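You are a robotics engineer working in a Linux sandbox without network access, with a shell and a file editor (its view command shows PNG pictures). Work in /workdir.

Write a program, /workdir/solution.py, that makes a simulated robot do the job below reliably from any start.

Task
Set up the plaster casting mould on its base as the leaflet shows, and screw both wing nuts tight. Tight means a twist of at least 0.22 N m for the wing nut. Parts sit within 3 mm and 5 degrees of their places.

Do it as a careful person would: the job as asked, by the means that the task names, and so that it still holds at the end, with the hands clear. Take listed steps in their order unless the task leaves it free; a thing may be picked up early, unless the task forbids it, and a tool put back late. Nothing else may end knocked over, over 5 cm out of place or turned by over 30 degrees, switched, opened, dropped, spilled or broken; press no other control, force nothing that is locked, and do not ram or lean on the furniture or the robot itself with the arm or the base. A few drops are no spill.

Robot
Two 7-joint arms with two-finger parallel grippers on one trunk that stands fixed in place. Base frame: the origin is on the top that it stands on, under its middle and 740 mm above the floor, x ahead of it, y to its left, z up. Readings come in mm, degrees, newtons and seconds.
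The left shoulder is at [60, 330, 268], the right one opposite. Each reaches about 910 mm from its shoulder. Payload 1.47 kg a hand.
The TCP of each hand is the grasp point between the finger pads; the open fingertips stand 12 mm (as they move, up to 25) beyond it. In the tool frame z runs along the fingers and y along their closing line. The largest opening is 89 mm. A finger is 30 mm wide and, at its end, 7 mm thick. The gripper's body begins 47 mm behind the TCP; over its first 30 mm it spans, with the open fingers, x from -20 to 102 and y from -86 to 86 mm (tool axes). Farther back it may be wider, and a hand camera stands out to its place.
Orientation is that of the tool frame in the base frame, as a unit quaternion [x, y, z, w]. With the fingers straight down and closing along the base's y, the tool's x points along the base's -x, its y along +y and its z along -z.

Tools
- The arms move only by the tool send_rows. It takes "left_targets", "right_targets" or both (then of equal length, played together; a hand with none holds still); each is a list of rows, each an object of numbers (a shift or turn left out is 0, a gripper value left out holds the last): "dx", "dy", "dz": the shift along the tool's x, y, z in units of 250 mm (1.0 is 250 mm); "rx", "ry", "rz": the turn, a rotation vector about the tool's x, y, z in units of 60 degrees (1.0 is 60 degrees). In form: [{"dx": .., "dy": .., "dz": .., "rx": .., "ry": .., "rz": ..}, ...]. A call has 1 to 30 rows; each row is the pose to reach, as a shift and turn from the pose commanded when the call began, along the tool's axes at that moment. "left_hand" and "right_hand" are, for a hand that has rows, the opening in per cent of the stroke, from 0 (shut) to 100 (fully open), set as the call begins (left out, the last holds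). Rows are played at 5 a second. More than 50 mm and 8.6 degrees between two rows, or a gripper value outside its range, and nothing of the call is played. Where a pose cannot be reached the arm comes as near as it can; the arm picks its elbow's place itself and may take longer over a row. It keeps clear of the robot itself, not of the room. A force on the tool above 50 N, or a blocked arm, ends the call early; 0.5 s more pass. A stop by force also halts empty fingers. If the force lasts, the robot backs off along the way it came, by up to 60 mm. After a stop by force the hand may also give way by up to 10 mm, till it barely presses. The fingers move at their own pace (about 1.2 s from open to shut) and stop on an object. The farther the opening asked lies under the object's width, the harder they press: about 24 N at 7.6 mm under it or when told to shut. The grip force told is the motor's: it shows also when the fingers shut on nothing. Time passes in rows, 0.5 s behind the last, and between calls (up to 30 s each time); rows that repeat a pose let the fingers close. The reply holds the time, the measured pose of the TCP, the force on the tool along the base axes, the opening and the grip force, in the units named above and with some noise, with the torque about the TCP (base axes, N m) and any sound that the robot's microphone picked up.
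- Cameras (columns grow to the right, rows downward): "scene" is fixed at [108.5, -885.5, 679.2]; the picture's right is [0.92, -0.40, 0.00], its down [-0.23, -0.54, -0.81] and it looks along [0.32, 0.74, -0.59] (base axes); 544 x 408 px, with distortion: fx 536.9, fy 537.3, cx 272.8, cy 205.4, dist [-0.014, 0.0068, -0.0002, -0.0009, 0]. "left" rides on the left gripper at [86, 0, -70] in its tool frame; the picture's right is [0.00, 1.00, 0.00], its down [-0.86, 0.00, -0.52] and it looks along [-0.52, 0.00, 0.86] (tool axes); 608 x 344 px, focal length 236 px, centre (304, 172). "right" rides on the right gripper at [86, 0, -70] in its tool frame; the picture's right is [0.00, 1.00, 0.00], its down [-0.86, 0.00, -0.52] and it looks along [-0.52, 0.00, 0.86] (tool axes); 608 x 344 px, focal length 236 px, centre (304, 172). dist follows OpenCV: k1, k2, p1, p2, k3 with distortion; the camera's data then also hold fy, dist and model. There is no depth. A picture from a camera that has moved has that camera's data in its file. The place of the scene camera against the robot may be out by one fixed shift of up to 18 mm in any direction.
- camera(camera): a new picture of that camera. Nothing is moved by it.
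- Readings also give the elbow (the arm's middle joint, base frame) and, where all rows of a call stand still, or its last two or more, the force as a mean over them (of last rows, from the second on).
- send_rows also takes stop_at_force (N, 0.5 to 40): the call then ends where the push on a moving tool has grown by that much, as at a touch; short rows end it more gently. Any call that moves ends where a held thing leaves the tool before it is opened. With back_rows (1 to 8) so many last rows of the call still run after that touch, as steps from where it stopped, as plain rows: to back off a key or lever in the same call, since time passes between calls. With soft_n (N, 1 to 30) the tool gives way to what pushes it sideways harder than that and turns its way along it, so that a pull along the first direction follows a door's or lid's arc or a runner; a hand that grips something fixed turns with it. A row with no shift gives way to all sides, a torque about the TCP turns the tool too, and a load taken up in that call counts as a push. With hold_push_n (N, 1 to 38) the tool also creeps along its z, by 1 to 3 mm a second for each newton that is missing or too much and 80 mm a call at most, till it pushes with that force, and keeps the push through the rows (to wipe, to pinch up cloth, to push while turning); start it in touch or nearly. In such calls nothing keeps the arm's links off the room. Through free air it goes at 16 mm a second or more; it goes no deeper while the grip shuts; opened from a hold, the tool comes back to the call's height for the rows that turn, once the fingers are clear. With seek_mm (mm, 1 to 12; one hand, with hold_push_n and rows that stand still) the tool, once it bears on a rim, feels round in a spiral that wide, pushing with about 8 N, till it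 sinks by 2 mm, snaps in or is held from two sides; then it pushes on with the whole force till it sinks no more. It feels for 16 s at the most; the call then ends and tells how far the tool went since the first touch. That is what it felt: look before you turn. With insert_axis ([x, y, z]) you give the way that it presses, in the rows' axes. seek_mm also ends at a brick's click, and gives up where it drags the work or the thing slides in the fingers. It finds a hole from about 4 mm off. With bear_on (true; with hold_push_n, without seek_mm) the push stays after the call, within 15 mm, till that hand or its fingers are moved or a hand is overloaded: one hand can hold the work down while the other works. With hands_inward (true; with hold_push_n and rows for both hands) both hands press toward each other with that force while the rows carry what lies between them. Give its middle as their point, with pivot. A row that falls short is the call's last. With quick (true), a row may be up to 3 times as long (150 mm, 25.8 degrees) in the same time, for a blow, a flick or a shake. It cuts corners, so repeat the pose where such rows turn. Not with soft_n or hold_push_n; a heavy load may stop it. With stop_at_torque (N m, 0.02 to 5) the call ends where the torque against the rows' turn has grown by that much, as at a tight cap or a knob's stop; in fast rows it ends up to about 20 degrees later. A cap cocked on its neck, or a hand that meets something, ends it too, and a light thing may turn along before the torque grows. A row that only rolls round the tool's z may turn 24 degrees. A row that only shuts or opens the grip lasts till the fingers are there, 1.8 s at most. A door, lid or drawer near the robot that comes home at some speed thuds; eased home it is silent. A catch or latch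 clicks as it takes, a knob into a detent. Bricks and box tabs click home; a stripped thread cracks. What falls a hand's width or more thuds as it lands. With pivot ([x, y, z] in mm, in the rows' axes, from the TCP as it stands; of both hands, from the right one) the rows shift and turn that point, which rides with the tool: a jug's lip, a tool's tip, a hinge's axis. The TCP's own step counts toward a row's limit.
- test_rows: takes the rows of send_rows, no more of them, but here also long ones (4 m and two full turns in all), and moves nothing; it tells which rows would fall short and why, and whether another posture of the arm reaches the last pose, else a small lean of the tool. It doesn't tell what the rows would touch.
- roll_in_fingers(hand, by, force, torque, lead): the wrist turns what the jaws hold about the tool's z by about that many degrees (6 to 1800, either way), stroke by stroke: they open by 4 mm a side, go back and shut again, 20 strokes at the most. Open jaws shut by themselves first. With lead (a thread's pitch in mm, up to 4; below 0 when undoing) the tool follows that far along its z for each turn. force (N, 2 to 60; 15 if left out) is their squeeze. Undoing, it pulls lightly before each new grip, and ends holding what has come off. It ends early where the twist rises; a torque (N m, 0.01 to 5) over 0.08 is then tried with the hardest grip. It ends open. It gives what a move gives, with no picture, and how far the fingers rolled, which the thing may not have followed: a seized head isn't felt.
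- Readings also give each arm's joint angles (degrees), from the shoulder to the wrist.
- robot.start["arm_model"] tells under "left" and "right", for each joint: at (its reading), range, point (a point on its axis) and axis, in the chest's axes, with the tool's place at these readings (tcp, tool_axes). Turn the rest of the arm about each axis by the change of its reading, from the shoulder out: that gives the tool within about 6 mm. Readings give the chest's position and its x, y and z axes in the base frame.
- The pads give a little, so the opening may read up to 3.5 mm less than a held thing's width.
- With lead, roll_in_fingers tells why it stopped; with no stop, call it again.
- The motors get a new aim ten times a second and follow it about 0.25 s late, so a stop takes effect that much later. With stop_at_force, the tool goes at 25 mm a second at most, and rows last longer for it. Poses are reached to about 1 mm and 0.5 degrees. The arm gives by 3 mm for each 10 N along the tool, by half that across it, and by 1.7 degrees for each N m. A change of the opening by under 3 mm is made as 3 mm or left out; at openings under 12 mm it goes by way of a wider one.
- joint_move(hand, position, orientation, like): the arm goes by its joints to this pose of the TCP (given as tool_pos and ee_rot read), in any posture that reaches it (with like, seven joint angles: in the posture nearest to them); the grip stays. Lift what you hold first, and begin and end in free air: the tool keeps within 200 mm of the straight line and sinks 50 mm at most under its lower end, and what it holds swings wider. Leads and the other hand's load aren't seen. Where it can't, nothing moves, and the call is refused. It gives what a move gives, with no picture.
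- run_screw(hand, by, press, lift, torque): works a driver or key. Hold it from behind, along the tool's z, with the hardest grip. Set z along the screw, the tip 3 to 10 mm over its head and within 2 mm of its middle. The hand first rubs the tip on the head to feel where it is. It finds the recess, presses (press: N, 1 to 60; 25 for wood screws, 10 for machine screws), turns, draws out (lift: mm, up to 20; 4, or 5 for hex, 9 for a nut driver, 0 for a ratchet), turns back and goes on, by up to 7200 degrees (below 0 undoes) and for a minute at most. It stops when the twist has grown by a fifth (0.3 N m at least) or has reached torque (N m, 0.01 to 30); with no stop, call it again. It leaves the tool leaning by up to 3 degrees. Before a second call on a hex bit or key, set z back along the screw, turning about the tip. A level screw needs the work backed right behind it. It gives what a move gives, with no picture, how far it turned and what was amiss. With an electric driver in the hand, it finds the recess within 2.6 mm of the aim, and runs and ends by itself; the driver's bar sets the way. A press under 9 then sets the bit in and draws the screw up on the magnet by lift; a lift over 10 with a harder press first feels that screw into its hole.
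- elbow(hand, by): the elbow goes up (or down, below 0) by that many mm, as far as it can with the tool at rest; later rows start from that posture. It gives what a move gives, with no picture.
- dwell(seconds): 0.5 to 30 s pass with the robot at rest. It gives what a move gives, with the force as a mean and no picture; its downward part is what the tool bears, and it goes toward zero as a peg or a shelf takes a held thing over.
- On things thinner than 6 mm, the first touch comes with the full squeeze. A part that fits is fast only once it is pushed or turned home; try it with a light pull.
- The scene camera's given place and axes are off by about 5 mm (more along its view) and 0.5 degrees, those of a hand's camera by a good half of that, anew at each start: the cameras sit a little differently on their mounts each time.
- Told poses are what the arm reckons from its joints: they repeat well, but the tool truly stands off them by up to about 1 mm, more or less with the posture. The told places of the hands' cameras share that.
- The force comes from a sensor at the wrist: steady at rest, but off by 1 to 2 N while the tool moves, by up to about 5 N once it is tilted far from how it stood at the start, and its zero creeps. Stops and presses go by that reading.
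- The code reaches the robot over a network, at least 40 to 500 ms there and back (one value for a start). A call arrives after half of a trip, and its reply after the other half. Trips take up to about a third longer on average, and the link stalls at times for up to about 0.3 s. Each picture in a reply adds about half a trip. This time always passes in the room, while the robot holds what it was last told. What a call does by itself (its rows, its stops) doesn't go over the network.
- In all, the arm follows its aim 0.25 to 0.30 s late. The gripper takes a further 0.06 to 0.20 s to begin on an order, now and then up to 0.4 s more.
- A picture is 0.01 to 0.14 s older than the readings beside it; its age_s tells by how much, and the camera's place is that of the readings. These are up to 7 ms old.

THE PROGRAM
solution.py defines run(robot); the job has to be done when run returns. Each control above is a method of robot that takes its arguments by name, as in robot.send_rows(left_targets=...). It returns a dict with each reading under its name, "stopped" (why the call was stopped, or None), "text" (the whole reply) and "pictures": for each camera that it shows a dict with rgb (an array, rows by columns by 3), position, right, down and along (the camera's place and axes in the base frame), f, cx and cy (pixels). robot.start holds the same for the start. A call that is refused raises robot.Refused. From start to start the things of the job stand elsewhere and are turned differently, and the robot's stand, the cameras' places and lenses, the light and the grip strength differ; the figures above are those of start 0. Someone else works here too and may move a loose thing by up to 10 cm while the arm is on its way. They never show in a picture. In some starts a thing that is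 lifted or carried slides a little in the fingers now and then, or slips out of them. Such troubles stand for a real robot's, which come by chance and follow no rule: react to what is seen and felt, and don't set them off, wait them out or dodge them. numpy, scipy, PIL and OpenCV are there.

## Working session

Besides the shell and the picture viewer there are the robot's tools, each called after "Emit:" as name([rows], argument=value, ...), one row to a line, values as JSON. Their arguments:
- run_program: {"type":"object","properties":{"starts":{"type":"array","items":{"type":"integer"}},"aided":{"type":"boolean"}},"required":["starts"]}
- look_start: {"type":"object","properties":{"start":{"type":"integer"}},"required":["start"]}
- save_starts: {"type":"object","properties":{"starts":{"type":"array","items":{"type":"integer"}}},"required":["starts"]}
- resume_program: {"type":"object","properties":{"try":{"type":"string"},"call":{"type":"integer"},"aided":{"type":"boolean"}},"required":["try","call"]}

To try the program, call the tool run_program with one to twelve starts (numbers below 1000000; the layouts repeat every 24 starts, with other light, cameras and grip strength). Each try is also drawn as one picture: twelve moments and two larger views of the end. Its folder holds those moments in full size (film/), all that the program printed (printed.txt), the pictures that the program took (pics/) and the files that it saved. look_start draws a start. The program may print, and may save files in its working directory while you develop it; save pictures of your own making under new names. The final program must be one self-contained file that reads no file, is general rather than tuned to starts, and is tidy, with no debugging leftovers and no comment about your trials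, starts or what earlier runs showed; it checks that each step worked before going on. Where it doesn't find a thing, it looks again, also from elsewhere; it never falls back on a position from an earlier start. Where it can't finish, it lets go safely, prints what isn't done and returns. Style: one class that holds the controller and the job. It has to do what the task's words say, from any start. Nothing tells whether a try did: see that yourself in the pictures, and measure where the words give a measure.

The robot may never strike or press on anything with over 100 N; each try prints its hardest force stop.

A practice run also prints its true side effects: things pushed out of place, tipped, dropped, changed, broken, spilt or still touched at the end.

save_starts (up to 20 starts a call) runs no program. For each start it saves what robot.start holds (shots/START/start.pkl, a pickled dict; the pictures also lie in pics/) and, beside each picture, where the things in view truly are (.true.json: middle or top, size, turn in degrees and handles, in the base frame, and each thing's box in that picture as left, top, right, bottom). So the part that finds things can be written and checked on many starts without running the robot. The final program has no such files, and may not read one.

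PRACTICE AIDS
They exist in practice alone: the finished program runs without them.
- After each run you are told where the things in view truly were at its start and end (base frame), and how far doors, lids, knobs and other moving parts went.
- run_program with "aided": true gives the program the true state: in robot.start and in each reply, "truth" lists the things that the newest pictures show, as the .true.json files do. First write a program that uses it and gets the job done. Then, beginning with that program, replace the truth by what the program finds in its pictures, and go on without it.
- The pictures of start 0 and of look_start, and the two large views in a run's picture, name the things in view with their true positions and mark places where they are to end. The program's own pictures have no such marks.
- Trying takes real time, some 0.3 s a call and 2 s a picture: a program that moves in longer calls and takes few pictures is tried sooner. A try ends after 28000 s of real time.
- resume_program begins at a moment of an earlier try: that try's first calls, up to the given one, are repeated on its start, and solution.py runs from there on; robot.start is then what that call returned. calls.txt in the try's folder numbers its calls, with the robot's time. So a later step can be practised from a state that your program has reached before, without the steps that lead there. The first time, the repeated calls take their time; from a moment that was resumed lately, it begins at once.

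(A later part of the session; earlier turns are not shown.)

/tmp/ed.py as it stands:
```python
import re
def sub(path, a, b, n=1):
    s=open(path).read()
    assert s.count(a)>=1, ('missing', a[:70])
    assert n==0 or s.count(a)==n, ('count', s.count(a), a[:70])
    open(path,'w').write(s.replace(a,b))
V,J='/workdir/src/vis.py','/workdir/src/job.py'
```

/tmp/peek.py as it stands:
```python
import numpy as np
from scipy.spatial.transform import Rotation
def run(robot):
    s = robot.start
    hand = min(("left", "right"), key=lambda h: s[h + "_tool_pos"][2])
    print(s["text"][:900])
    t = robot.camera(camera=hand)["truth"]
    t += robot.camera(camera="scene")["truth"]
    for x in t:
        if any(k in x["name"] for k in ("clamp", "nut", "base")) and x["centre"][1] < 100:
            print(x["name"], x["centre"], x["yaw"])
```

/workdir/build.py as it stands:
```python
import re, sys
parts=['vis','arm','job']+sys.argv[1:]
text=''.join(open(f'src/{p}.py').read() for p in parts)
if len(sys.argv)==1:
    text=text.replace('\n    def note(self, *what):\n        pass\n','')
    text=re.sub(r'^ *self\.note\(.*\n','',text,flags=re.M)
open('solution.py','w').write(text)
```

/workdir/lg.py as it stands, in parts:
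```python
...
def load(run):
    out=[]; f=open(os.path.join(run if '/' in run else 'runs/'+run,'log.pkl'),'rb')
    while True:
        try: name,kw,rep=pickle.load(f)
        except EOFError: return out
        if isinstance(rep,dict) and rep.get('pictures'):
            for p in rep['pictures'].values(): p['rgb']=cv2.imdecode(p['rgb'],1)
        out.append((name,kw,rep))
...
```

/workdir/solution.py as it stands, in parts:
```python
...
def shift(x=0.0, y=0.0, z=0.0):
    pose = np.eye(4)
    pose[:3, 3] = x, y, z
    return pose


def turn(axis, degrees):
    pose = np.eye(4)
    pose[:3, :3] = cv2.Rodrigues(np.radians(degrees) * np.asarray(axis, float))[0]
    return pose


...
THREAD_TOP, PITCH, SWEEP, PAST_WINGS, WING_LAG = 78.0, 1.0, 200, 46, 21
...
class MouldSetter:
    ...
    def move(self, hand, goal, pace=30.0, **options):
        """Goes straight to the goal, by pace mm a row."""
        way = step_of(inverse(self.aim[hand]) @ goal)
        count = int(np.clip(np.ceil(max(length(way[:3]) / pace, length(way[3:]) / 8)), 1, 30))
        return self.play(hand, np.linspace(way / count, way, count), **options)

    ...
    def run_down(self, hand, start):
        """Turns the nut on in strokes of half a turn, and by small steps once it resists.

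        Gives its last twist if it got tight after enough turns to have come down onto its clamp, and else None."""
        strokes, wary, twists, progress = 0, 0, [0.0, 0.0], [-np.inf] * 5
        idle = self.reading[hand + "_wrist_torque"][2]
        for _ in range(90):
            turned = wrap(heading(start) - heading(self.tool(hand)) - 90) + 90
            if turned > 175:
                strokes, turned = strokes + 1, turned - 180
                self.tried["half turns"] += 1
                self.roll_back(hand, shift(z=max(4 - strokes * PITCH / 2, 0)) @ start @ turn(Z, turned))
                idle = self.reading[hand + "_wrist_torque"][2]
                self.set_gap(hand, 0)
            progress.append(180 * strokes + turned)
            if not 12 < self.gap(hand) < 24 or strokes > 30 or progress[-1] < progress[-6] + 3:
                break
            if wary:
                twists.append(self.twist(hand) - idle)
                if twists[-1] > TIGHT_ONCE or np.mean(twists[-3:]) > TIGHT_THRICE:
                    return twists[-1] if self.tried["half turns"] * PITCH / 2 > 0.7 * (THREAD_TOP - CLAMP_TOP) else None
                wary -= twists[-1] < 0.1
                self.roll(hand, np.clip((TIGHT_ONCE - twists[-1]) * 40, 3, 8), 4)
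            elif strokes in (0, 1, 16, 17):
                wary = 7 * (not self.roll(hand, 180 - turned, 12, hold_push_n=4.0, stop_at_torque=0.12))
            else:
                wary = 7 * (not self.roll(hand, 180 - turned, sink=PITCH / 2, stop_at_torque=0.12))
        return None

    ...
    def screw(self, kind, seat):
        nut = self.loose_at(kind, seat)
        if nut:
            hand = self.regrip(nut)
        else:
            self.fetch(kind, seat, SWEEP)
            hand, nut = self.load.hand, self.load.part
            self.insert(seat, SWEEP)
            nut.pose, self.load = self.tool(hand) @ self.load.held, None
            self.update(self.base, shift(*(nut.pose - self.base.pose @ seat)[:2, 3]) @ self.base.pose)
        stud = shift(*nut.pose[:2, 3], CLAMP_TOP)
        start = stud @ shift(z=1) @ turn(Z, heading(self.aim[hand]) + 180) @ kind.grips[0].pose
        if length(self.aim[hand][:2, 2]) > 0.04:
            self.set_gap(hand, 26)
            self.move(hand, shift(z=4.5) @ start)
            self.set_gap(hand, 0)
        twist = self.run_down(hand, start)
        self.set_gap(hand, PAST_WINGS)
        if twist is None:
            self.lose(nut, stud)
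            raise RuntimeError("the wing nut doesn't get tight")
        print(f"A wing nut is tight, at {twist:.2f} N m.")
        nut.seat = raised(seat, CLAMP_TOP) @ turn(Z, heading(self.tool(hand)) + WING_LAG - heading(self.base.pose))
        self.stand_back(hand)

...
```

```bash
cd /workdir; cp /tmp/peek.py solution.py
```

```text
(no output)
```

Emit:
resume_program(try="057_start522", call=344, aided=true)

```text
start 522: the program ran to its end; ended at 772 s after 2 calls; force stops 0; side effects: cast nut0 is still touched; cast dog1 is still touched; picture: runs/063_start522/film.png
truly, at the start (base frame, mm): mould base middle [208.0, -114.0, 44.0], turned 6.0 degrees; pink bead mould middle [158.0, 39.0, 10.0], turned -7.0 degrees; blue dentil mould middle [99.0, 151.0, 10.0], turned -89.0 degrees; long board middle [417.0, -115.0, 31.0], turned -90.0 degrees; long board middle [457.0, -115.0, 31.0], turned -90.0 degrees; long board middle [497.0, -115.0, 31.0], turned -90.0 degrees; end board middle [280.0, -304.0, 28.0], turned 0.0 degrees; clamp block middle [408.0, -290.0, 27.0], turned -83.0 degrees; end board middle [280.0, -346.0, 28.0], turned 0.0 degrees; clamp block middle [483.0, -278.0, 27.0], turned 63.0 degrees; wing nut middle [302.0, 209.0, 8.0], turned 40.0 degrees; wing nut middle [378.0, 229.0, 8.0], turned -77.0 degrees; mould leaflet middle [624.0, -115.0, 133.0], turned -90.0 degrees
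truly, at the end (base frame, mm): mould base middle [211.0, -112.0, 44.0], turned 6.0 degrees; pink bead mould middle [208.0, -83.0, 28.0], turned 6.0 degrees; blue dentil mould middle [214.0, -140.0, 28.0], turned -174.0 degrees; long board middle [218.0, -169.0, 38.0], turned -174.0 degrees; long board middle [206.0, -54.0, 38.0], turned 6.0 degrees; long board middle [212.0, -111.0, 38.0], turned -174.0 degrees; end board middle [142.0, -119.0, 40.0], turned 96.0 degrees; end board middle [283.0, -104.0, 40.0], turned 96.0 degrees; clamp block middle [115.0, -127.0, 45.0], turned -15.0 degrees; wing nut middle [100.0, -123.0, 83.0], turned -155.0 degrees; wing nut middle [333.0, 184.0, 8.0], turned -57.0 degrees; dimmer knob middle [320.0, 344.0, 7.0], turned -90.0 degrees; dimmer knob middle [260.0, 344.0, 7.0], turned -90.0 degrees; dimmer knob middle [320.0, 290.0, 7.0], turned -90.0 degrees; dimmer knob middle [260.0, 290.0, 7.0], turned -90.0 degrees; grid frame middle [363.0, 544.0, 4.0], turned -90.0 degrees
t: 771.3
left_tool_pos: [300.4, 400.1, 329.8]
left_ee_rot: [1.0, 0.001, 0.0, 0.0]
left_wrist_force: [-0.6, -0.3, -0.5]
left_wrist_torque: [0.06, -0.08, -0.02]
left_finger_gap: 23.2
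left_gripper_force: 0.1
left_joint angles: [-15.8, -45.2, -0.3, 137.3, -0.2, 87.8, -15.9]
left_elbow: [-103.9, 284.0, 512.0]
right_tool_pos: [100.5, -123.3, 97.7]
right_ee_rot: [0.999, 0.042, -0.007, -0.005]
right_wrist_force: [-0.5, 0.1, -0.4]
right_wrist_torque: [-0.02, -0.06, 0.03]
right_finger_gap: 15.2
right_gripper_force: 28.0
right_joint angles: [50.0, -53.6, 36.7, 175.3, 36.0, 57.5, 47.9]
right_elbow: [-100.0, -471.0, 476.0]
right joints allow a turn about the tool's z of: [10.0, -300.0]
chest position: [-0.0, 0.1, 268.0]
chest axes: [[1.0, 0.0, 0.0], [0.0, 1.0, 0.0], [0.0, 0.0, 1.0]]
mould base [211.0, -112.0, 44.0] 6.0
clamp block [115.0, -127.0, 45.0] -15.0
wing nut [100.0, -123.0, 83.0] -156.0
mould base [211.0, -112.0, 44.0] 6.0
clamp block [115.0, -127.0, 45.0] -15.0
wing nut [100.0, -123.0, 83.0] -155.0
```

Emit:
resume_program(try="057_start522", call=349, aided=true)

```text
start 522: the program ran to its end; ended at 781 s after 2 calls; force stops 0; side effects: cast nut0 is still touched; picture: runs/064_start522/film.png
truly, at the start (base frame, mm): mould base middle [208.0, -114.0, 44.0], turned 6.0 degrees; pink bead mould middle [158.0, 39.0, 10.0], turned -7.0 degrees; blue dentil mould middle [99.0, 151.0, 10.0], turned -89.0 degrees; long board middle [417.0, -115.0, 31.0], turned -90.0 degrees; long board middle [457.0, -115.0, 31.0], turned -90.0 degrees; long board middle [497.0, -115.0, 31.0], turned -90.0 degrees; end board middle [280.0, -304.0, 28.0], turned 0.0 degrees; clamp block middle [408.0, -290.0, 27.0], turned -83.0 degrees; end board middle [280.0, -346.0, 28.0], turned 0.0 degrees; clamp block middle [483.0, -278.0, 27.0], turned 63.0 degrees; wing nut middle [302.0, 209.0, 8.0], turned 40.0 degrees; wing nut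 middle [378.0, 229.0, 8.0], turned -77.0 degrees; mould leaflet middle [624.0, -115.0, 133.0], turned -90.0 degrees
truly, at the end (base frame, mm): mould base middle [211.0, -112.0, 44.0], turned 6.0 degrees; pink bead mould middle [208.0, -83.0, 28.0], turned 6.0 degrees; blue dentil mould middle [214.0, -140.0, 28.0], turned -174.0 degrees; long board middle [218.0, -169.0, 38.0], turned -174.0 degrees; long board middle [206.0, -54.0, 38.0], turned 6.0 degrees; long board middle [212.0, -112.0, 38.0], turned -174.0 degrees; end board middle [141.0, -119.0, 40.0], turned 96.0 degrees; end board middle [283.0, -104.0, 40.0], turned 96.0 degrees; clamp block middle [115.0, -128.0, 45.0], turned -16.0 degrees; wing nut middle [100.0, -123.0, 83.0], turned 25.0 degrees; wing nut middle [333.0, 184.0, 8.0], turned -57.0 degrees; dimmer knob middle [320.0, 344.0, 7.0], turned -90.0 degrees; dimmer knob middle [260.0, 344.0, 7.0], turned -90.0 degrees; dimmer knob middle [320.0, 290.0, 7.0], turned -90.0 degrees; dimmer knob middle [260.0, 290.0, 7.0], turned -90.0 degrees; grid frame middle [363.0, 544.0, 4.0], turned -90.0 degrees
t: 780.5
left_tool_pos: [300.4, 400.1, 329.8]
left_ee_rot: [1.0, 0.001, 0.0, 0.0]
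left_wrist_force: [-0.7, -0.3, -0.4]
left_wrist_torque: [0.06, -0.1, -0.02]
left_finger_gap: 23.2
left_gripper_force: 0.1
left_joint angles: [-15.8, -45.2, -0.3, 137.3, -0.2, 87.8, -15.9]
left_elbow: [-103.9, 284.0, 512.0]
right_tool_pos: [100.4, -123.5, 97.8]
right_ee_rot: [0.999, 0.042, -0.01, -0.005]
right_wrist_force: [0.1, -0.1, -0.4]
right_wrist_torque: [0.11, -0.03, -0.04]
right_finger_gap: 15.2
right_gripper_force: 28.0
right_joint angles: [49.5, -53.6, 36.8, 175.2, 36.3, 57.8, 47.4]
right_elbow: [-101.0, -470.0, 476.0]
right joints allow a turn about the tool's z of: [10.0, -300.0]
chest position: [-0.0, 0.1, 268.0]
chest axes: [[1.0, 0.0, 0.0], [0.0, 1.0, 0.0], [0.0, 0.0, 1.0]]
mould base [211.0, -112.0, 44.0] 6.0
clamp block [115.0, -128.0, 45.0] -16.0
wing nut [100.0, -123.0, 83.0] 24.0
mould base [211.0, -112.0, 44.0] 6.0
clamp block [115.0, -128.0, 45.0] -16.0
wing nut [100.0, -123.0, 83.0] 25.0
```

```bash
cd /workdir; cp final_057.py solution.py
```

```text
(no output)
```

```bash
cd /workdir; ls runs/*/log.txt | tail -30 | tr '\n' ' '; f=$(ls runs/05[0-3]*/log.txt | tail -1); echo $f; grep -n -i "stroke\|roll\|twist" $f | head -20; cat src/dev.py | head -80
```

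```text
runs/043_start161/log.txt runs/043_start162/log.txt runs/043_start163/log.txt runs/043_start164/log.txt runs/043_start165/log.txt runs/044_start174/log.txt runs/044_start175/log.txt runs/044_start176/log.txt runs/044_start177/log.txt runs/044_start178/log.txt runs/044_start179/log.txt runs/044_start180/log.txt runs/044_start181/log.txt runs/047_start247/log.txt runs/047_start253/log.txt runs/047_start258/log.txt runs/050_start7301/log.txt runs/051_start7301/log.txt runs/052_start181/log.txt runs/052_start184/log.txt runs/052_start187/log.txt runs/052_start190/log.txt runs/053_start175/log.txt runs/053_start178/log.txt runs/053_start181/log.txt runs/053_start184/log.txt runs/053_start187/log.txt runs/053_start190/log.txt runs/056_start509/log.txt runs/056_start511/log.txt runs/053_start190/log.txt


# ================= development hooks
import pickle as _pk, time as _time, sys as _sys
np.set_printoptions(precision=2, suppress=True, linewidth=200)
class Tap:
    """records every call and reply"""
    def __init__(s, robot):
        s.r = robot; s.start = robot.start; s.Refused = robot.Refused; s.f = open('log.pkl', 'wb'); s.n = 0; s.truth = robot.start.get('truth')
        s.dump(('start', {}, robot.start))
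    def dump(s, rec):
        name, kw, rep = rec
        if isinstance(rep, dict) and rep.get('pictures'):
            rep = dict(rep, pictures={c: dict(p, rgb=cv2.imencode('.png', p['rgb'])[1]) for c, p in rep['pictures'].items()})
        _pk.dump((name, kw, rep), s.f); s.f.flush()
    def __getattr__(s, name):
        def call(**kw):
            try: rep = getattr(s.r, name)(**kw)
            except s.Refused as e:
                print('   REFUSED', name, e); s.dump((name, kw, str(e))); raise
            s.n += 1
            s.dump((name, kw, rep))
            if name == 'camera': s.truth = rep.get('truth')
            odd = [l for l in rep['text'].split('\n') if not l.startswith(('left_', 'right_', 'chest', 't:', 'left joints', 'right joints'))
                   and 'stops so far' not in l and 'changed by as much' not in l and 'grew by the amount' not in l] if name not in ('camera','test_rows') else []
            if odd: print('   #%d t=%s' % (s.n, rep.get('t')), name, [o[:230] for o in odd])
            return rep
        return call
```

```bash
cd /workdir; cat > /tmp/zz.py <<'EOF'
import pickle, glob, numpy as np
from scipy.spatial.transform import Rotation
for f in sorted(glob.glob('runs/0[45]*/log.pkl'))[-60:]:
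    zs=[]; tl=[]
    with open(f,'rb') as h:
        while True:
            try: name,kw,rep=pickle.load(h)
            except Exception: break
            if name=='send_rows' and 'stop_at_torque' in kw and isinstance(rep,dict):
                hand='left' if 'left_targets' in kw else 'right'
                R=Rotation.from_quat(rep[hand+'_ee_rot']).as_matrix()
                zs.append(rep[hand+'_tool_pos'][2]); tl.append(np.degrees(np.hypot(R[0,2],R[1,2])))
    if zs: print(f.split('/')[1], 'n',len(zs),'lowest z',np.sort(zs)[:4].round(1),'tilt max %.1f'%max(tl))
EOF
python /tmp/zz.py
```

```text
040_start110 n 26 lowest z [99.2 99.3 99.3 99.5] tilt max 0.5
040_start120 n 26 lowest z [99.2 99.4 99.5 99.8] tilt max 0.5
040_start121 n 26 lowest z [98.9 99.2 99.2 99.2] tilt max 0.5
040_start122 n 26 lowest z [98.9 99.4 99.6 99.6] tilt max 1.2
040_start123 n 26 lowest z [ 99.4  99.6  99.6 100. ] tilt max 0.5
040_start128 n 26 lowest z [98.7 99.  99.4 99.4] tilt max 1.2
040_start129 n 26 lowest z [98.9 99.2 99.3 99.4] tilt max 0.5
040_start130 n 26 lowest z [98.8 99.3 99.4 99.4] tilt max 0.7
042_start125 n 29 lowest z [99.7 99.8 99.9 99.9] tilt max 0.9
042_start127 n 26 lowest z [99.5 99.5 99.6 99.6] tilt max 0.7
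042_start131 n 26 lowest z [98.7 98.8 99.  99.4] tilt max 0.8
042_start132 n 26 lowest z [99.2 99.2 99.2 99.3] tilt max 0.7
042_start133 n 26 lowest z [99.5 99.6 99.7 99.7] tilt max 0.5
042_start135 n 26 lowest z [98.7 99.1 99.1 99.2] tilt max 0.9
042_start136 n 26 lowest z [99.  99.2 99.3 99.5] tilt max 2.0
042_start137 n 26 lowest z [99.1 99.3 99.5 99.5] tilt max 0.6
042_start139 n 26 lowest z [99.2 99.3 99.5 99.6] tilt max 0.4
042_start142 n 26 lowest z [99.  99.2 99.3 99.3] tilt max 0.7
042_start150 n 26 lowest z [99.1 99.2 99.4 99.5] tilt max 0.9
042_start172 n 26 lowest z [99.  99.6 99.8 99.9] tilt max 0.7
043_start160 n 26 lowest z [99.4 99.6 99.6 99.8] tilt max 0.8
043_start161 n 26 lowest z [98.8 99.  99.  99.2] tilt max 1.3
043_start162 n 26 lowest z [99.1 99.5 99.6 99.6] tilt max 1.3
043_start163 n 26 lowest z [98.9 99.4 99.6 99.7] tilt max 0.6
043_start164 n 26 lowest z [99.1 99.2 99.2 99.3] tilt max 1.0
043_start165 n 26 lowest z [99.  99.3 99.3 99.6] tilt max 0.8
044_start174 n 26 lowest z [99.  99.3 99.4 99.4] tilt max 0.7
044_start175 n 26 lowest z [98.7 98.8 99.  99. ] tilt max 0.4
044_start176 n 26 lowest z [99.  99.1 99.2 99.3] tilt max 0.9
044_start177 n 26 lowest z [98.7 98.9 98.9 99. ] tilt max 0.4
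044_start178 n 26 lowest z [99.3 99.4 99.4 99.5] tilt max 0.8
044_start179 n 26 lowest z [99.  99.  99.1 99.5] tilt max 1.0
044_start180 n 26 lowest z [98.7 98.8 98.9 98.9] tilt max 0.5
044_start181 n 26 lowest z [99.2 99.3 99.6 99.6] tilt max 0.5
047_start247 n 26 lowest z [99.2 99.5 99.6 99.7] tilt max 0.7
047_start253 n 26 lowest z [99.3 99.4 99.5 99.6] tilt max 0.3
047_start258 n 26 lowest z [98.4 98.9 98.9 99. ] tilt max 0.6
056_start509 n 26 lowest z [98.9 99.  99.1 99.2] tilt max 0.8
056_start511 n 26 lowest z [99.  99.2 99.3 99.5] tilt max 0.6
```

```bash
cd /workdir; cp -r src src_ctx14; cat > /tmp/e14.py <<'EOF'
exec(open('/tmp/ed.py').read())
sub(J, "shift(z=max(4 - strokes * PITCH / 2, 0)) @ start", "shift(z=max(2.5 - strokes * PITCH / 2, 0)) @ start")
sub(J, "start = stud @ shift(z=1) @ turn(Z,", "start = stud @ shift(z=2.5) @ turn(Z,")
sub(J, "self.move(hand, shift(z=4.5) @ start)", "self.move(hand, shift(z=3) @ start)")
sub(J, "return twists[-1] if self.tried", "return max(twists) if self.tried")
sub(J, "Gives its last twist if", "Gives its highest twist if")
EOF
python /tmp/e14.py; python build.py; diff solution.py final_057.py; awk 'length>130' solution.py; grep -n note solution.py; python -c "import solution"; cp solution.py final_065.py; md5sum solution.py
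```

```text
1558c1558
<         Gives its highest twist if it got tight after enough turns to have come down onto its clamp, and else None."""
---
>         Gives its last twist if it got tight after enough turns to have come down onto its clamp, and else None."""
1566c1566
<                 self.roll_back(hand, shift(z=max(2.5 - strokes * PITCH / 2, 0)) @ start @ turn(Z, turned))
---
>                 self.roll_back(hand, shift(z=max(4 - strokes * PITCH / 2, 0)) @ start @ turn(Z, turned))
1575c1575
<                     return max(twists) if self.tried["half turns"] * PITCH / 2 > 0.7 * (THREAD_TOP - CLAMP_TOP) else None
---
>                     return twists[-1] if self.tried["half turns"] * PITCH / 2 > 0.7 * (THREAD_TOP - CLAMP_TOP) else None
1604c1604
<         start = stud @ shift(z=2.5) @ turn(Z, heading(self.aim[hand]) + 180) @ kind.grips[0].pose
---
>         start = stud @ shift(z=1) @ turn(Z, heading(self.aim[hand]) + 180) @ kind.grips[0].pose
1607c1607
<             self.move(hand, shift(z=3) @ start)
---
>             self.move(hand, shift(z=4.5) @ start)
1ec4454fe3e3c524edb048669c750031  solution.py
```

Emit:
run_program(starts=[524,525,526,527,528,529,530,531,532,533,534,535])

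```text
start 524: the program ran to its end; ended at 1158 s after 511 calls; force stops 0; side effects: none; picture: runs/065_start524/film.png
truly, at the start (base frame, mm): mould base middle [282.0, -174.0, 44.0], turned -79.0 degrees; pink bead mould middle [253.0, 180.0, 10.0], turned 2.0 degrees; blue dentil mould middle [283.0, 106.0, 10.0], turned -2.0 degrees; long board middle [417.0, -165.0, 31.0], turned -90.0 degrees; long board middle [457.0, -165.0, 31.0], turned -90.0 degrees; long board middle [497.0, -165.0, 31.0], turned -90.0 degrees; end board middle [280.0, -354.0, 28.0], turned 0.0 degrees; clamp block middle [220.0, -433.0, 27.0], turned -169.0 degrees; end board middle [280.0, -396.0, 28.0], turned 0.0 degrees; clamp block middle [451.0, -319.0, 27.0], turned -27.0 degrees; wing nut middle [419.0, 63.0, 8.0], turned 51.0 degrees; mould leaflet middle [624.0, -180.0, 133.0], turned -90.0 degrees; dimmer knob middle [320.0, 240.0, 7.0], turned -90.0 degrees; dimmer knob middle [260.0, 240.0, 7.0], turned -90.0 degrees
truly, at the end (base frame, mm): mould base middle [280.0, -172.0, 44.0], turned -80.0 degrees; pink bead mould middle [251.0, -177.0, 28.0], turned -80.0 degrees; blue dentil mould middle [308.0, -166.0, 28.0], turned 100.0 degrees; long board middle [280.0, -171.0, 38.0], turned 100.0 degrees; long board middle [223.0, -181.0, 38.0], turned 100.0 degrees; long board middle [337.0, -161.0, 38.0], turned -80.0 degrees; end board middle [268.0, -101.0, 40.0], turned 10.0 degrees; end board middle [293.0, -241.0, 40.0], turned 10.0 degrees; wing nut middle [299.0, -282.0, 82.0], turned -119.0 degrees; switch leaflet middle [624.0, 490.0, 133.0], turned -90.0 degrees
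A wing nut is tight, at 0.36 N m.
A wing nut is tight, at 0.33 N m.
The mould is set up and both wing nuts are tight.

start 525: the program ran to its end; ended at 2666 s after 840 calls; force stops 0; side effects: none; picture: runs/065_start525/film.png
truly, at the start (base frame, mm): mould base middle [254.0, -193.0, 44.0], turned -92.0 degrees; pink bead mould middle [432.0, 125.0, 10.0], turned -30.0 degrees; blue dentil mould middle [161.0, 77.0, 10.0], turned -4.0 degrees; long board middle [417.0, -215.0, 31.0], turned -90.0 degrees; long board middle [457.0, -215.0, 31.0], turned -90.0 degrees; long board middle [497.0, -215.0, 31.0], turned -90.0 degrees; end board middle [280.0, -404.0, 28.0], turned 0.0 degrees; clamp block middle [442.0, -424.0, 27.0], turned 131.0 degrees; end board middle [280.0, -446.0, 28.0], turned 0.0 degrees; clamp block middle [346.0, -498.0, 27.0], turned 141.0 degrees; wing nut middle [386.0, -64.0, 8.0], turned -55.0 degrees; wing nut middle [280.0, 10.0, 8.0], turned -109.0 degrees; mould leaflet middle [623.0, -227.0, 133.0], turned -91.0 degrees; dimmer knob middle [320.0, 190.0, 7.0], turned -90.0 degrees; dimmer knob middle [260.0, 190.0, 7.0], turned -90.0 degrees
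truly, at the end (base frame, mm): mould base middle [254.0, -193.0, 44.0], turned -93.0 degrees; pink bead mould middle [225.0, -191.0, 28.0], turned 87.0 degrees; blue dentil mould middle [283.0, -194.0, 28.0], turned -93.0 degrees; long board middle [254.0, -193.0, 38.0], turned 87.0 degrees; long board middle [196.0, -190.0, 38.0], turned 87.0 degrees; long board middle [312.0, -196.0, 38.0], turned 87.0 degrees; end board middle [251.0, -264.0, 40.0], turned -3.0 degrees; clamp block middle [442.0, -424.0, 27.0], turned 131.0 degrees; end board middle [286.0, -429.0, 21.0], turned -1.0 degrees; clamp block middle [346.0, -498.0, 27.0], turned 141.0 degrees; wing nut middle [386.0, -64.0, 8.0], turned -55.0 degrees; wing nut middle [280.0, 10.0, 8.0], turned -109.0 degrees; grid frame middle [363.0, 444.0, 4.0], turned -90.0 degrees; cover plate middle [447.0, 437.0, 10.0], turned -90.0 degrees; dimmer knob middle [320.0, 244.0, 7.0], turned -90.0 degrees; dimmer knob middle [260.0, 244.0, 7.0], turned -90.0 degrees
Setback: the end board is not where it was
Setback: the end board doesn't seem to sit in its place
Setback: the end board doesn't go into its place
Setback: the end board is not where it was
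Setback: a part has been knocked out of its place
Setback: the end board is not to be seen
Setback: the end board is not to be seen
Setback: the end board is not to be seen
Setback: the end board is not to be seen
Setback: the end board is not to be seen
Setback: the end board is not to be seen
Setback: the end board is not to be seen
Setback: the end board is not to be seen
Setback: the end board is not to be seen
Setback: the end board is not where it was
Setback: the end board is not to be seen
Setback: the end board is not to be seen
Setback: the end board is not where it was
Setback: the end board is not to be seen
Setback: the end board is not to be seen
Not set or not tight: end board, clamp, clamp, wing nut, wing nut

start 526: the program ran to its end; ended at 987 s after 524 calls; force stops 0; side effects: none; picture: runs/065_start526/film.png
truly, at the start (base frame, mm): mould base middle [207.0, -118.0, 44.0], turned 82.0 degrees; pink bead mould middle [406.0, 243.0, 10.0], turned 63.0 degrees; blue dentil mould middle [119.0, 163.0, 10.0], turned 99.0 degrees; long board middle [417.0, -165.0, 31.0], turned -90.0 degrees; long board middle [457.0, -165.0, 31.0], turned -90.0 degrees; long board middle [497.0, -165.0, 31.0], turned -90.0 degrees; end board middle [280.0, -354.0, 28.0], turned 0.0 degrees; clamp block middle [437.0, -322.0, 27.0], turned -95.0 degrees; end board middle [280.0, -396.0, 28.0], turned 0.0 degrees; clamp block middle [392.0, -443.0, 27.0], turned -145.0 degrees; wing nut middle [399.0, 122.0, 8.0], turned 68.0 degrees; wing nut middle [378.0, 4.0, 8.0], turned -150.0 degrees; mould leaflet middle [615.0, -156.0, 133.0], turned -90.0 degrees; dimmer knob middle [320.0, 240.0, 7.0], turned -90.0 degrees; dimmer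 knob middle [260.0, 240.0, 7.0], turned -90.0 degrees
truly, at the end (base frame, mm): mould base middle [208.0, -119.0, 44.0], turned 82.0 degrees; pink bead mould middle [180.0, -115.0, 28.0], turned 82.0 degrees; blue dentil mould middle [237.0, -124.0, 28.0], turned -99.0 degrees; long board middle [209.0, -119.0, 38.0], turned -98.0 degrees; long board middle [152.0, -110.0, 38.0], turned -98.0 degrees; long board middle [266.0, -128.0, 38.0], turned 82.0 degrees; end board middle [220.0, -49.0, 40.0], turned -9.0 degrees; clamp block middle [195.0, -215.0, 45.0], turned 81.0 degrees; end board middle [199.0, -189.0, 40.0], turned -9.0 degrees; clamp block middle [223.0, -24.0, 45.0], turned -99.0 degrees; wing nut middle [192.0, -230.0, 82.0], turned -83.0 degrees; wing nut middle [225.0, -8.0, 82.0], turned -82.0 degrees; grid frame middle [363.0, 494.0, 4.0], turned -90.0 degrees; cover plate middle [447.0, 487.0, 10.0], turned -90.0 degrees; dimmer knob middle [260.0, 240.0, 7.0], turned -90.0 degrees; switch leaflet middle [624.0, 490.0, 133.0], turned -90.0 degrees
A wing nut is tight, at 0.48 N m.
A wing nut is tight, at 0.34 N m.
The mould is set up and both wing nuts are tight.

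start 527: the program ran to its end; ended at 1169 s after 542 calls; force stops 0; side effects: none; picture: runs/065_start527/film.png
truly, at the start (base frame, mm): mould base middle [246.0, -102.0, 44.0], turned 164.0 degrees; pink bead mould middle [171.0, 94.0, 10.0], turned 30.0 degrees; blue dentil mould middle [438.0, 236.0, 10.0], turned 176.0 degrees; long board middle [417.0, -115.0, 31.0], turned -90.0 degrees; long board middle [457.0, -115.0, 31.0], turned -90.0 degrees; long board middle [497.0, -115.0, 31.0], turned -90.0 degrees; end board middle [280.0, -304.0, 28.0], turned 0.0 degrees; clamp block middle [481.0, -283.0, 27.0], turned 94.0 degrees; end board middle [280.0, -346.0, 28.0], turned 0.0 degrees; clamp block middle [461.0, -368.0, 27.0], turned 106.0 degrees; wing nut middle [482.0, 109.0, 8.0], turned -86.0 degrees; wing nut middle [426.0, 76.0, 8.0], turned -12.0 degrees; mould leaflet middle [625.0, -108.0, 133.0], turned -90.0 degrees; dimmer knob middle [320.0, 290.0, 7.0], turned -90.0 degrees
truly, at the end (base frame, mm): mould base middle [243.0, -102.0, 44.0], turned 165.0 degrees; pink bead mould middle [235.0, -130.0, 28.0], turned 164.0 degrees; blue dentil mould middle [251.0, -74.0, 28.0], turned 165.0 degrees; long board middle [259.0, -46.0, 38.0], turned 164.0 degrees; long board middle [228.0, -158.0, 38.0], turned -16.0 degrees; long board middle [243.0, -102.0, 38.0], turned -16.0 degrees; end board middle [312.0, -121.0, 40.0], turned -105.0 degrees; clamp block middle [336.0, -128.0, 45.0], turned 163.0 degrees; end board middle [176.0, -83.0, 40.0], turned 75.0 degrees; clamp block middle [151.0, -76.0, 45.0], turned -16.0 degrees; wing nut middle [135.0, -72.0, 82.0], turned 120.0 degrees; wing nut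 middle [351.0, -132.0, 82.0], turned 124.0 degrees; dimmer knob middle [320.0, 344.0, 7.0], turned -90.0 degrees; dimmer knob middle [260.0, 344.0, 7.0], turned -90.0 degrees; dimmer knob middle [320.0, 290.0, 7.0], turned -90.0 degrees; dimmer knob middle [260.0, 290.0, 7.0], turned -90.0 degrees
A wing nut is tight, at 0.39 N m.
A wing nut is tight, at 0.38 N m.
The mould is set up and both wing nuts are tight.

start 528: the program ran to its end; ended at 2041 s after 780 calls; force stops 0; side effects: none; picture: runs/065_start528/film.png
truly, at the start (base frame, mm): mould base middle [244.0, -127.0, 44.0], turned -79.0 degrees; pink bead mould middle [373.0, 98.0, 10.0], turned 2.0 degrees; blue dentil mould middle [120.0, 146.0, 10.0], turned -155.0 degrees; long board middle [417.0, -115.0, 31.0], turned -90.0 degrees; long board middle [457.0, -115.0, 31.0], turned -90.0 degrees; long board middle [497.0, -115.0, 31.0], turned -90.0 degrees; end board middle [280.0, -304.0, 28.0], turned 0.0 degrees; clamp block middle [469.0, -309.0, 27.0], turned -38.0 degrees; end board middle [280.0, -346.0, 28.0], turned 0.0 degrees; clamp block middle [443.0, -389.0, 27.0], turned -8.0 degrees; wing nut middle [448.0, 172.0, 8.0], turned 73.0 degrees; wing nut middle [522.0, 135.0, 8.0], turned 73.0 degrees; mould leaflet middle [623.0, -127.0, 133.0], turned -90.0 degrees
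truly, at the end (base frame, mm): mould base middle [245.0, -131.0, 44.0], turned -79.0 degrees; pink bead mould middle [217.0, -136.0, 28.0], turned -79.0 degrees; blue dentil mould middle [274.0, -125.0, 28.0], turned 101.0 degrees; long board middle [302.0, -120.0, 38.0], turned -79.0 degrees; long board middle [188.0, -142.0, 38.0], turned 101.0 degrees; long board middle [245.0, -131.0, 38.0], turned 101.0 degrees; end board middle [259.0, -199.0, 40.0], turned 11.0 degrees; clamp block middle [227.0, -35.0, 45.0], turned -79.0 degrees; end board middle [232.0, -61.0, 40.0], turned 11.0 degrees; clamp block middle [263.0, -225.0, 45.0], turned 101.0 degrees; wing nut middle [266.0, -240.0, 82.0], turned 60.0 degrees; wing nut middle [289.0, 54.0, 7.0], turned -35.0 degrees; grid frame middle [363.0, 544.0, 4.0], turned -90.0 degrees; switch leaflet middle [624.0, 540.0, 133.0], turned -90.0 degrees
Setback: the wing nut slipped out of the fingers
Setback: the wing nut slipped out of the fingers
Setback: something is in the hand's way
A wing nut is tight, at 0.30 N m.
Setback: something is in the hand's way
Setback: the grip on the wing nut failed
Setback: the grip on the wing nut failed
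Setback: the grip on the wing nut failed
Setback: the grip on the wing nut failed
Setback: the wing nut slipped out of the fingers
Setback: the wing nut is not where it was
Setback: the wing nut is not where it was
Setback: the wing nut is not where it was
Setback: the wing nut is not where it was
Setback: the wing nut is not where it was
Setback: the wing nut is not where it was
Setback: the wing nut is not where it was
Setback: the wing nut is not where it was
Setback: the wing nut is not where it was
Setback: the wing nut is not where it was
Setback: the wing nut is not where it was
Not set or not tight: wing nut

start 529: the program ran to its end; ended at 1440 s after 607 calls; force stops 0; side effects: none; picture: runs/065_start529/film.png
truly, at the start (base frame, mm): mould base middle [209.0, -118.0, 44.0], turned 14.0 degrees; pink bead mould middle [404.0, 217.0, 10.0], turned -93.0 degrees; blue dentil mould middle [116.0, 84.0, 10.0], turned -173.0 degrees; long board middle [417.0, -115.0, 31.0], turned -90.0 degrees; long board middle [457.0, -115.0, 31.0], turned -90.0 degrees; long board middle [497.0, -115.0, 31.0], turned -90.0 degrees; end board middle [280.0, -304.0, 28.0], turned 0.0 degrees; clamp block middle [345.0, -404.0, 27.0], turned 148.0 degrees; end board middle [280.0, -346.0, 28.0], turned 0.0 degrees; clamp block middle [520.0, -378.0, 27.0], turned -121.0 degrees; wing nut middle [445.0, 72.0, 8.0], turned -58.0 degrees; wing nut middle [387.0, 34.0, 8.0], turned 163.0 degrees; mould leaflet middle [624.0, -115.0, 133.0], turned -90.0 degrees
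truly, at the end (base frame, mm): mould base middle [210.0, -119.0, 44.0], turned 14.0 degrees; pink bead mould middle [203.0, -90.0, 28.0], turned -166.0 degrees; blue dentil mould middle [217.0, -147.0, 28.0], turned 14.0 degrees; long board middle [196.0, -62.0, 38.0], turned -166.0 degrees; long board middle [224.0, -175.0, 38.0], turned 14.0 degrees; long board middle [210.0, -118.0, 38.0], turned -166.0 degrees; end board middle [141.0, -135.0, 40.0], turned 104.0 degrees; clamp block middle [116.0, -142.0, 45.0], turned 14.0 degrees; end board middle [279.0, -101.0, 40.0], turned -76.0 degrees; clamp block middle [304.0, -95.0, 45.0], turned -166.0 degrees; wing nut middle [101.0, -146.0, 82.0], turned -90.0 degrees; wing nut middle [319.0, -92.0, 82.0], turned 151.0 degrees; dimmer knob middle [320.0, 344.0, 7.0], turned -90.0 degrees; dimmer knob middle [320.0, 290.0, 7.0], turned -90.0 degrees; grid frame middle [363.0, 544.0, 4.0], turned -90.0 degrees; cover plate middle [447.0, 537.0, 10.0], turned -90.0 degrees
Setback: the long board slipped out of the fingers
Setback: the wing nut slipped out of the fingers
A wing nut is tight, at 0.36 N m.
Setback: the wing nut slipped out of the fingers
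Setback: the wing nut slipped out of the fingers
A wing nut is tight, at 0.35 N m.
The mould is set up and both wing nuts are tight.

start 530: the program ran to its end; ended at 1075 s after 541 calls; force stops 0; side effects: none; picture: runs/065_start530/film.png
truly, at the start (base frame, mm): mould base middle [239.0, -112.0, 44.0], turned -88.0 degrees; pink bead mould middle [234.0, 81.0, 10.0], turned -7.0 degrees; blue dentil mould middle [376.0, 188.0, 10.0], turned -27.0 degrees; long board middle [417.0, -115.0, 31.0], turned -90.0 degrees; long board middle [457.0, -115.0, 31.0], turned -90.0 degrees; long board middle [497.0, -115.0, 31.0], turned -90.0 degrees; end board middle [280.0, -304.0, 28.0], turned 0.0 degrees; clamp block middle [407.0, -257.0, 27.0], turned 99.0 degrees; end board middle [280.0, -346.0, 28.0], turned 0.0 degrees; clamp block middle [409.0, -348.0, 27.0], turned -13.0 degrees; wing nut middle [397.0, 90.0, 8.0], turned -115.0 degrees; wing nut middle [480.0, 38.0, 8.0], turned -23.0 degrees; mould leaflet middle [626.0, -124.0, 133.0], turned -90.0 degrees
truly, at the end (base frame, mm): mould base middle [239.0, -113.0, 44.0], turned -89.0 degrees; pink bead mould middle [210.0, -113.0, 28.0], turned 91.0 degrees; blue dentil mould middle [268.0, -112.0, 28.0], turned 91.0 degrees; long board middle [297.0, -112.0, 38.0], turned -89.0 degrees; long board middle [181.0, -114.0, 38.0], turned 91.0 degrees; long board middle [239.0, -113.0, 38.0], turned 91.0 degrees; end board middle [241.0, -183.0, 40.0], turned 1.0 degrees; clamp block middle [241.0, -209.0, 45.0], turned 91.0 degrees; end board middle [237.0, -43.0, 40.0], turned -179.0 degrees; clamp block middle [236.0, -17.0, 45.0], turned -89.0 degrees;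 wing nut middle [236.0, -1.0, 82.0], turned 110.0 degrees; wing nut middle [241.0, -225.0, 82.0], turned 115.0 degrees; switch leaflet middle [624.0, 540.0, 133.0], turned -90.0 degrees
A wing nut is tight, at 0.35 N m.
A wing nut is tight, at 0.32 N m.
The mould is set up and both wing nuts are tight.

start 531: the program ran to its end; ended at 1253 s after 588 calls; force stops 0; side effects: none; picture: runs/065_start531/film.png
truly, at the start (base frame, mm): mould base middle [257.0, -120.0, 44.0], turned -175.0 degrees; pink bead mould middle [176.0, 112.0, 10.0], turned 169.0 degrees; blue dentil mould middle [191.0, 204.0, 10.0], turned 175.0 degrees; long board middle [417.0, -115.0, 31.0], turned -90.0 degrees; long board middle [457.0, -115.0, 31.0], turned -90.0 degrees; long board middle [497.0, -115.0, 31.0], turned -90.0 degrees; end board middle [280.0, -304.0, 28.0], turned 0.0 degrees; clamp block middle [222.0, -261.0, 27.0], turned -18.0 degrees; end board middle [280.0, -346.0, 28.0], turned 0.0 degrees; clamp block middle [398.0, -347.0, 27.0], turned 78.0 degrees; wing nut middle [428.0, 54.0, 8.0], turned -83.0 degrees; wing nut middle [430.0, 189.0, 8.0], turned 146.0 degrees; mould leaflet middle [624.0, -115.0, 133.0], turned -90.0 degrees
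truly, at the end (base frame, mm): mould base middle [255.0, -121.0, 44.0], turned -175.0 degrees; pink bead mould middle [253.0, -92.0, 28.0], turned 5.0 degrees; blue dentil mould middle [258.0, -150.0, 28.0], turned -175.0 degrees; long board middle [260.0, -178.0, 38.0], turned -175.0 degrees; long board middle [250.0, -63.0, 38.0], turned 5.0 degrees; long board middle [255.0, -121.0, 38.0], turned -175.0 degrees; end board middle [184.0, -126.0, 40.0], turned 95.0 degrees; clamp block middle [352.0, -112.0, 45.0], turned -175.0 degrees; end board middle [324.0, -115.0, 40.0], turned -85.0 degrees; clamp block middle [159.0, -128.0, 45.0], turned 5.0 degrees; wing nut middle [367.0, -111.0, 82.0], turned -39.0 degrees; wing nut middle [144.0, -130.0, 82.0], turned 78.0 degrees; dimmer knob middle [260.0, 344.0, 7.0], turned -90.0 degrees; dimmer knob middle [260.0, 290.0, 7.0], turned -90.0 degrees; grid frame middle [363.0, 544.0, 4.0], turned -90.0 degrees; cover plate middle [447.0, 537.0, 10.0], turned -90.0 degrees
Setback: the pink mould is not where it was
A wing nut is tight, at 0.40 N m.
Setback: the wing nut slipped out of the fingers
A wing nut is tight, at 0.33 N m.
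The mould is set up and both wing nuts are tight.

start 532: the program ran to its end; ended at 1320 s after 545 calls; force stops 0; side effects: none; picture: runs/065_start532/film.png
truly, at the start (base frame, mm): mould base middle [209.0, -146.0, 44.0], turned -14.0 degrees; pink bead mould middle [283.0, 46.0, 10.0], turned -23.0 degrees; long board middle [417.0, -115.0, 31.0], turned -90.0 degrees; long board middle [457.0, -115.0, 31.0], turned -90.0 degrees; long board middle [497.0, -115.0, 31.0], turned -90.0 degrees; end board middle [280.0, -304.0, 28.0], turned 0.0 degrees; clamp block middle [424.0, -310.0, 27.0], turned -22.0 degrees; end board middle [280.0, -346.0, 28.0], turned 0.0 degrees; clamp block middle [484.0, -392.0, 27.0], turned 145.0 degrees; wing nut middle [473.0, 22.0, 8.0], turned -83.0 degrees; wing nut middle [425.0, 144.0, 8.0], turned -178.0 degrees; mould leaflet middle [624.0, -115.0, 133.0], turned -90.0 degrees
truly, at the end (base frame, mm): mould base middle [206.0, -149.0, 44.0], turned -13.0 degrees; pink bead mould middle [199.0, -177.0, 28.0], turned -13.0 degrees; blue dentil mould middle [213.0, -120.0, 28.0], turned 167.0 degrees; long board middle [193.0, -205.0, 38.0], turned 167.0 degrees; long board middle [219.0, -92.0, 38.0], turned 167.0 degrees; long board middle [206.0, -149.0, 38.0], turned 167.0 degrees; end board middle [275.0, -165.0, 40.0], turned 77.0 degrees; clamp block middle [113.0, -129.0, 45.0], turned -15.0 degrees; end board middle [138.0, -133.0, 40.0], turned 77.0 degrees; clamp block middle [300.0, -171.0, 45.0], turned 167.0 degrees; wing nut middle [97.0, -124.0, 82.0], turned -55.0 degrees; wing nut middle [315.0, -174.0, 82.0], turned -56.0 degrees; dimmer knob middle [320.0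, 344.0, 7.0], turned -90.0 degrees; dimmer knob middle [260.0, 344.0, 7.0], turned -90.0 degrees; dimmer knob middle [320.0, 290.0, 7.0], turned -90.0 degrees; dimmer knob middle [260.0, 290.0, 7.0], turned -90.0 degrees
A wing nut is tight, at 0.35 N m.
Setback: the wing nut is not where it was
A wing nut is tight, at 0.33 N m.
The mould is set up and both wing nuts are tight.

start 533: the program ran to its end; ended at 1416 s after 620 calls; force stops 0; side effects: none; picture: runs/065_start533/film.png
truly, at the start (base frame, mm): mould base middle [235.0, -200.0, 44.0], turned -88.0 degrees; pink bead mould middle [363.0, -12.0, 10.0], turned -6.0 degrees; blue dentil mould middle [129.0, 84.0, 10.0], turned 176.0 degrees; long board middle [417.0, -215.0, 31.0], turned -90.0 degrees; long board middle [457.0, -215.0, 31.0], turned -90.0 degrees; long board middle [497.0, -215.0, 31.0], turned -90.0 degrees; end board middle [280.0, -404.0, 28.0], turned 0.0 degrees; clamp block middle [390.0, -363.0, 27.0], turned 96.0 degrees; end board middle [280.0, -446.0, 28.0], turned 0.0 degrees; clamp block middle [461.0, -434.0, 27.0], turned 93.0 degrees; wing nut middle [489.0, -59.0, 8.0], turned 47.0 degrees; wing nut middle [372.0, -112.0, 8.0], turned -156.0 degrees; dimmer knob middle [320.0, 190.0, 7.0], turned -90.0 degrees; dimmer knob middle [260.0, 190.0, 7.0], turned -90.0 degrees
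truly, at the end (base frame, mm): mould base middle [235.0, -200.0, 44.0], turned -88.0 degrees; pink bead mould middle [206.0, -202.0, 28.0], turned 92.0 degrees; blue dentil mould middle [264.0, -199.0, 28.0], turned 92.0 degrees; long board middle [177.0, -202.0, 38.0], turned -88.0 degrees; long board middle [293.0, -198.0, 38.0], turned 92.0 degrees; long board middle [235.0, -200.0, 38.0], turned -88.0 degrees; end board middle [238.0, -270.0, 40.0], turned 2.0 degrees; clamp block middle [238.0, -297.0, 45.0], turned 92.0 degrees; end board middle [232.0, -129.0, 40.0], turned 2.0 degrees; clamp block middle [232.0, -103.0, 45.0], turned -88.0 degrees; wing nut middle [231.0, -88.0, 82.0], turned -75.0 degrees; wing nut middle [239.0, -312.0, 82.0], turned -67.0 degrees; grid frame middle [363.0, 444.0, 4.0], turned -90.0 degrees; cover plate middle [447.0, 437.0, 10.0], turned -90.0 degrees; dimmer knob middle [320.0, 244.0, 7.0], turned -90.0 degrees; dimmer knob middle [260.0, 244.0, 7.0], turned -90.0 degrees
Setback: the blue mould slipped out of the fingers
Setback: the clamp slipped out of the fingers
A wing nut is tight, at 0.32 N m.
A wing nut is tight, at 0.29 N m.
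The mould is set up and both wing nuts are tight.

start 534: the program ran to its end; ended at 1259 s after 561 calls; force stops 0; side effects: none; picture: runs/065_start534/film.png
truly, at the start (base frame, mm): mould base middle [224.0, -51.0, 44.0], turned -22.0 degrees; pink bead mould middle [307.0, 238.0, 10.0], turned -2.0 degrees; long board middle [417.0, -115.0, 31.0], turned -90.0 degrees; long board middle [457.0, -115.0, 31.0], turned -90.0 degrees; long board middle [497.0, -115.0, 31.0], turned -90.0 degrees; end board middle [280.0, -304.0, 28.0], turned 0.0 degrees; clamp block middle [445.0, -314.0, 27.0], turned 48.0 degrees; end board middle [280.0, -346.0, 28.0], turned 0.0 degrees; clamp block middle [192.0, -254.0, 27.0], turned 23.0 degrees; wing nut middle [473.0, 96.0, 8.0], turned -147.0 degrees; wing nut middle [344.0, -223.0, 8.0], turned 169.0 degrees; mould leaflet middle [621.0, -95.0, 133.0], turned -90.0 degrees
truly, at the end (base frame, mm): mould base middle [221.0, -49.0, 44.0], turned -22.0 degrees; pink bead mould middle [210.0, -75.0, 28.0], turned -22.0 degrees; blue dentil mould middle [232.0, -22.0, 28.0], turned 158.0 degrees; long board middle [221.0, -48.0, 38.0], turned -22.0 degrees; long board middle [243.0, 5.0, 38.0], turned -22.0 degrees; long board middle [199.0, -102.0, 38.0], turned 158.0 degrees; end board middle [286.0, -75.0, 40.0], turned 68.0 degrees; clamp block middle [311.0, -85.0, 45.0], turned 158.0 degrees; end board middle [157.0, -21.0, 40.0], turned 68.0 degrees; clamp block middle [133.0, -12.0, 45.0], turned -23.0 degrees; wing nut middle [325.0, -91.0, 82.0], turned -129.0 degrees; wing nut middle [118.0, -7.0, 82.0], turned 25.0 degrees; grid frame middle [363.0, 544.0, 4.0],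 turned -90.0 degrees; cover plate middle [447.0, 537.0, 10.0], turned -90.0 degrees; switch leaflet middle [624.0, 540.0, 133.0], turned -90.0 degrees
Setback: the wing nut is not where it was
A wing nut is tight, at 0.37 N m.
A wing nut is tight, at 0.36 N m.
The mould is set up and both wing nuts are tight.

start 535: the program ran to its end; ended at 1442 s after 643 calls; force stops 0; side effects: none; picture: runs/065_start535/film.png
truly, at the start (base frame, mm): mould base middle [237.0, -166.0, 44.0], turned -87.0 degrees; pink bead mould middle [228.0, 21.0, 10.0], turned -3.0 degrees; blue dentil mould middle [179.0, 141.0, 10.0], turned -80.0 degrees; long board middle [417.0, -165.0, 31.0], turned -90.0 degrees; long board middle [457.0, -165.0, 31.0], turned -90.0 degrees; long board middle [497.0, -165.0, 31.0], turned -90.0 degrees; end board middle [280.0, -354.0, 28.0], turned 0.0 degrees; clamp block middle [423.0, -338.0, 27.0], turned 114.0 degrees; end board middle [280.0, -396.0, 28.0], turned 0.0 degrees; clamp block middle [478.0, -443.0, 27.0], turned 57.0 degrees; wing nut middle [370.0, -45.0, 8.0], turned -124.0 degrees; wing nut middle [383.0, 119.0, 8.0], turned 153.0 degrees; mould leaflet middle [618.0, -155.0, 133.0], turned -91.0 degrees; dimmer knob middle [320.0, 240.0, 7.0], turned -90.0 degrees; dimmer knob middle [320.0, 294.0, 7.0], turned -90.0 degrees
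truly, at the end (base frame, mm): mould base middle [238.0, -163.0, 44.0], turned -87.0 degrees; pink bead mould middle [210.0, -164.0, 28.0], turned -87.0 degrees; blue dentil mould middle [268.0, -161.0, 28.0], turned 93.0 degrees; long board middle [239.0, -162.0, 38.0], turned 93.0 degrees; long board middle [297.0, -159.0, 38.0], turned 93.0 degrees; long board middle [181.0, -165.0, 38.0], turned 93.0 degrees; end board middle [235.0, -91.0, 40.0], turned 3.0 degrees; clamp block middle [244.0, -259.0, 45.0], turned 93.0 degrees; end board middle [242.0, -233.0, 40.0], turned 3.0 degrees; clamp block middle [233.0, -67.0, 45.0], turned -86.0 degrees; wing nut middle [244.0, -275.0, 82.0], turned -133.0 degrees; wing nut middle [232.0, -51.0, 82.0], turned -10.0 degrees; dimmer knob middle [320.0, 294.0, 7.0], turned -90.0 degrees; dimmer knob middle [260.0, 294.0, 7.0], turned -90.0 degrees; dimmer knob middle [320.0, 240.0, 7.0], turned -90.0 degrees; dimmer knob middle [260.0, 240.0, 7.0], turned -90.0 degrees
Setback: the clamp slipped out of the fingers
Setback: the clamp slipped out of the fingers
Setback: the clamp slipped out of the fingers
A wing nut is tight, at 0.39 N m.
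A wing nut is tight, at 0.38 N m.
The mould is set up and both wing nuts are tight.
```

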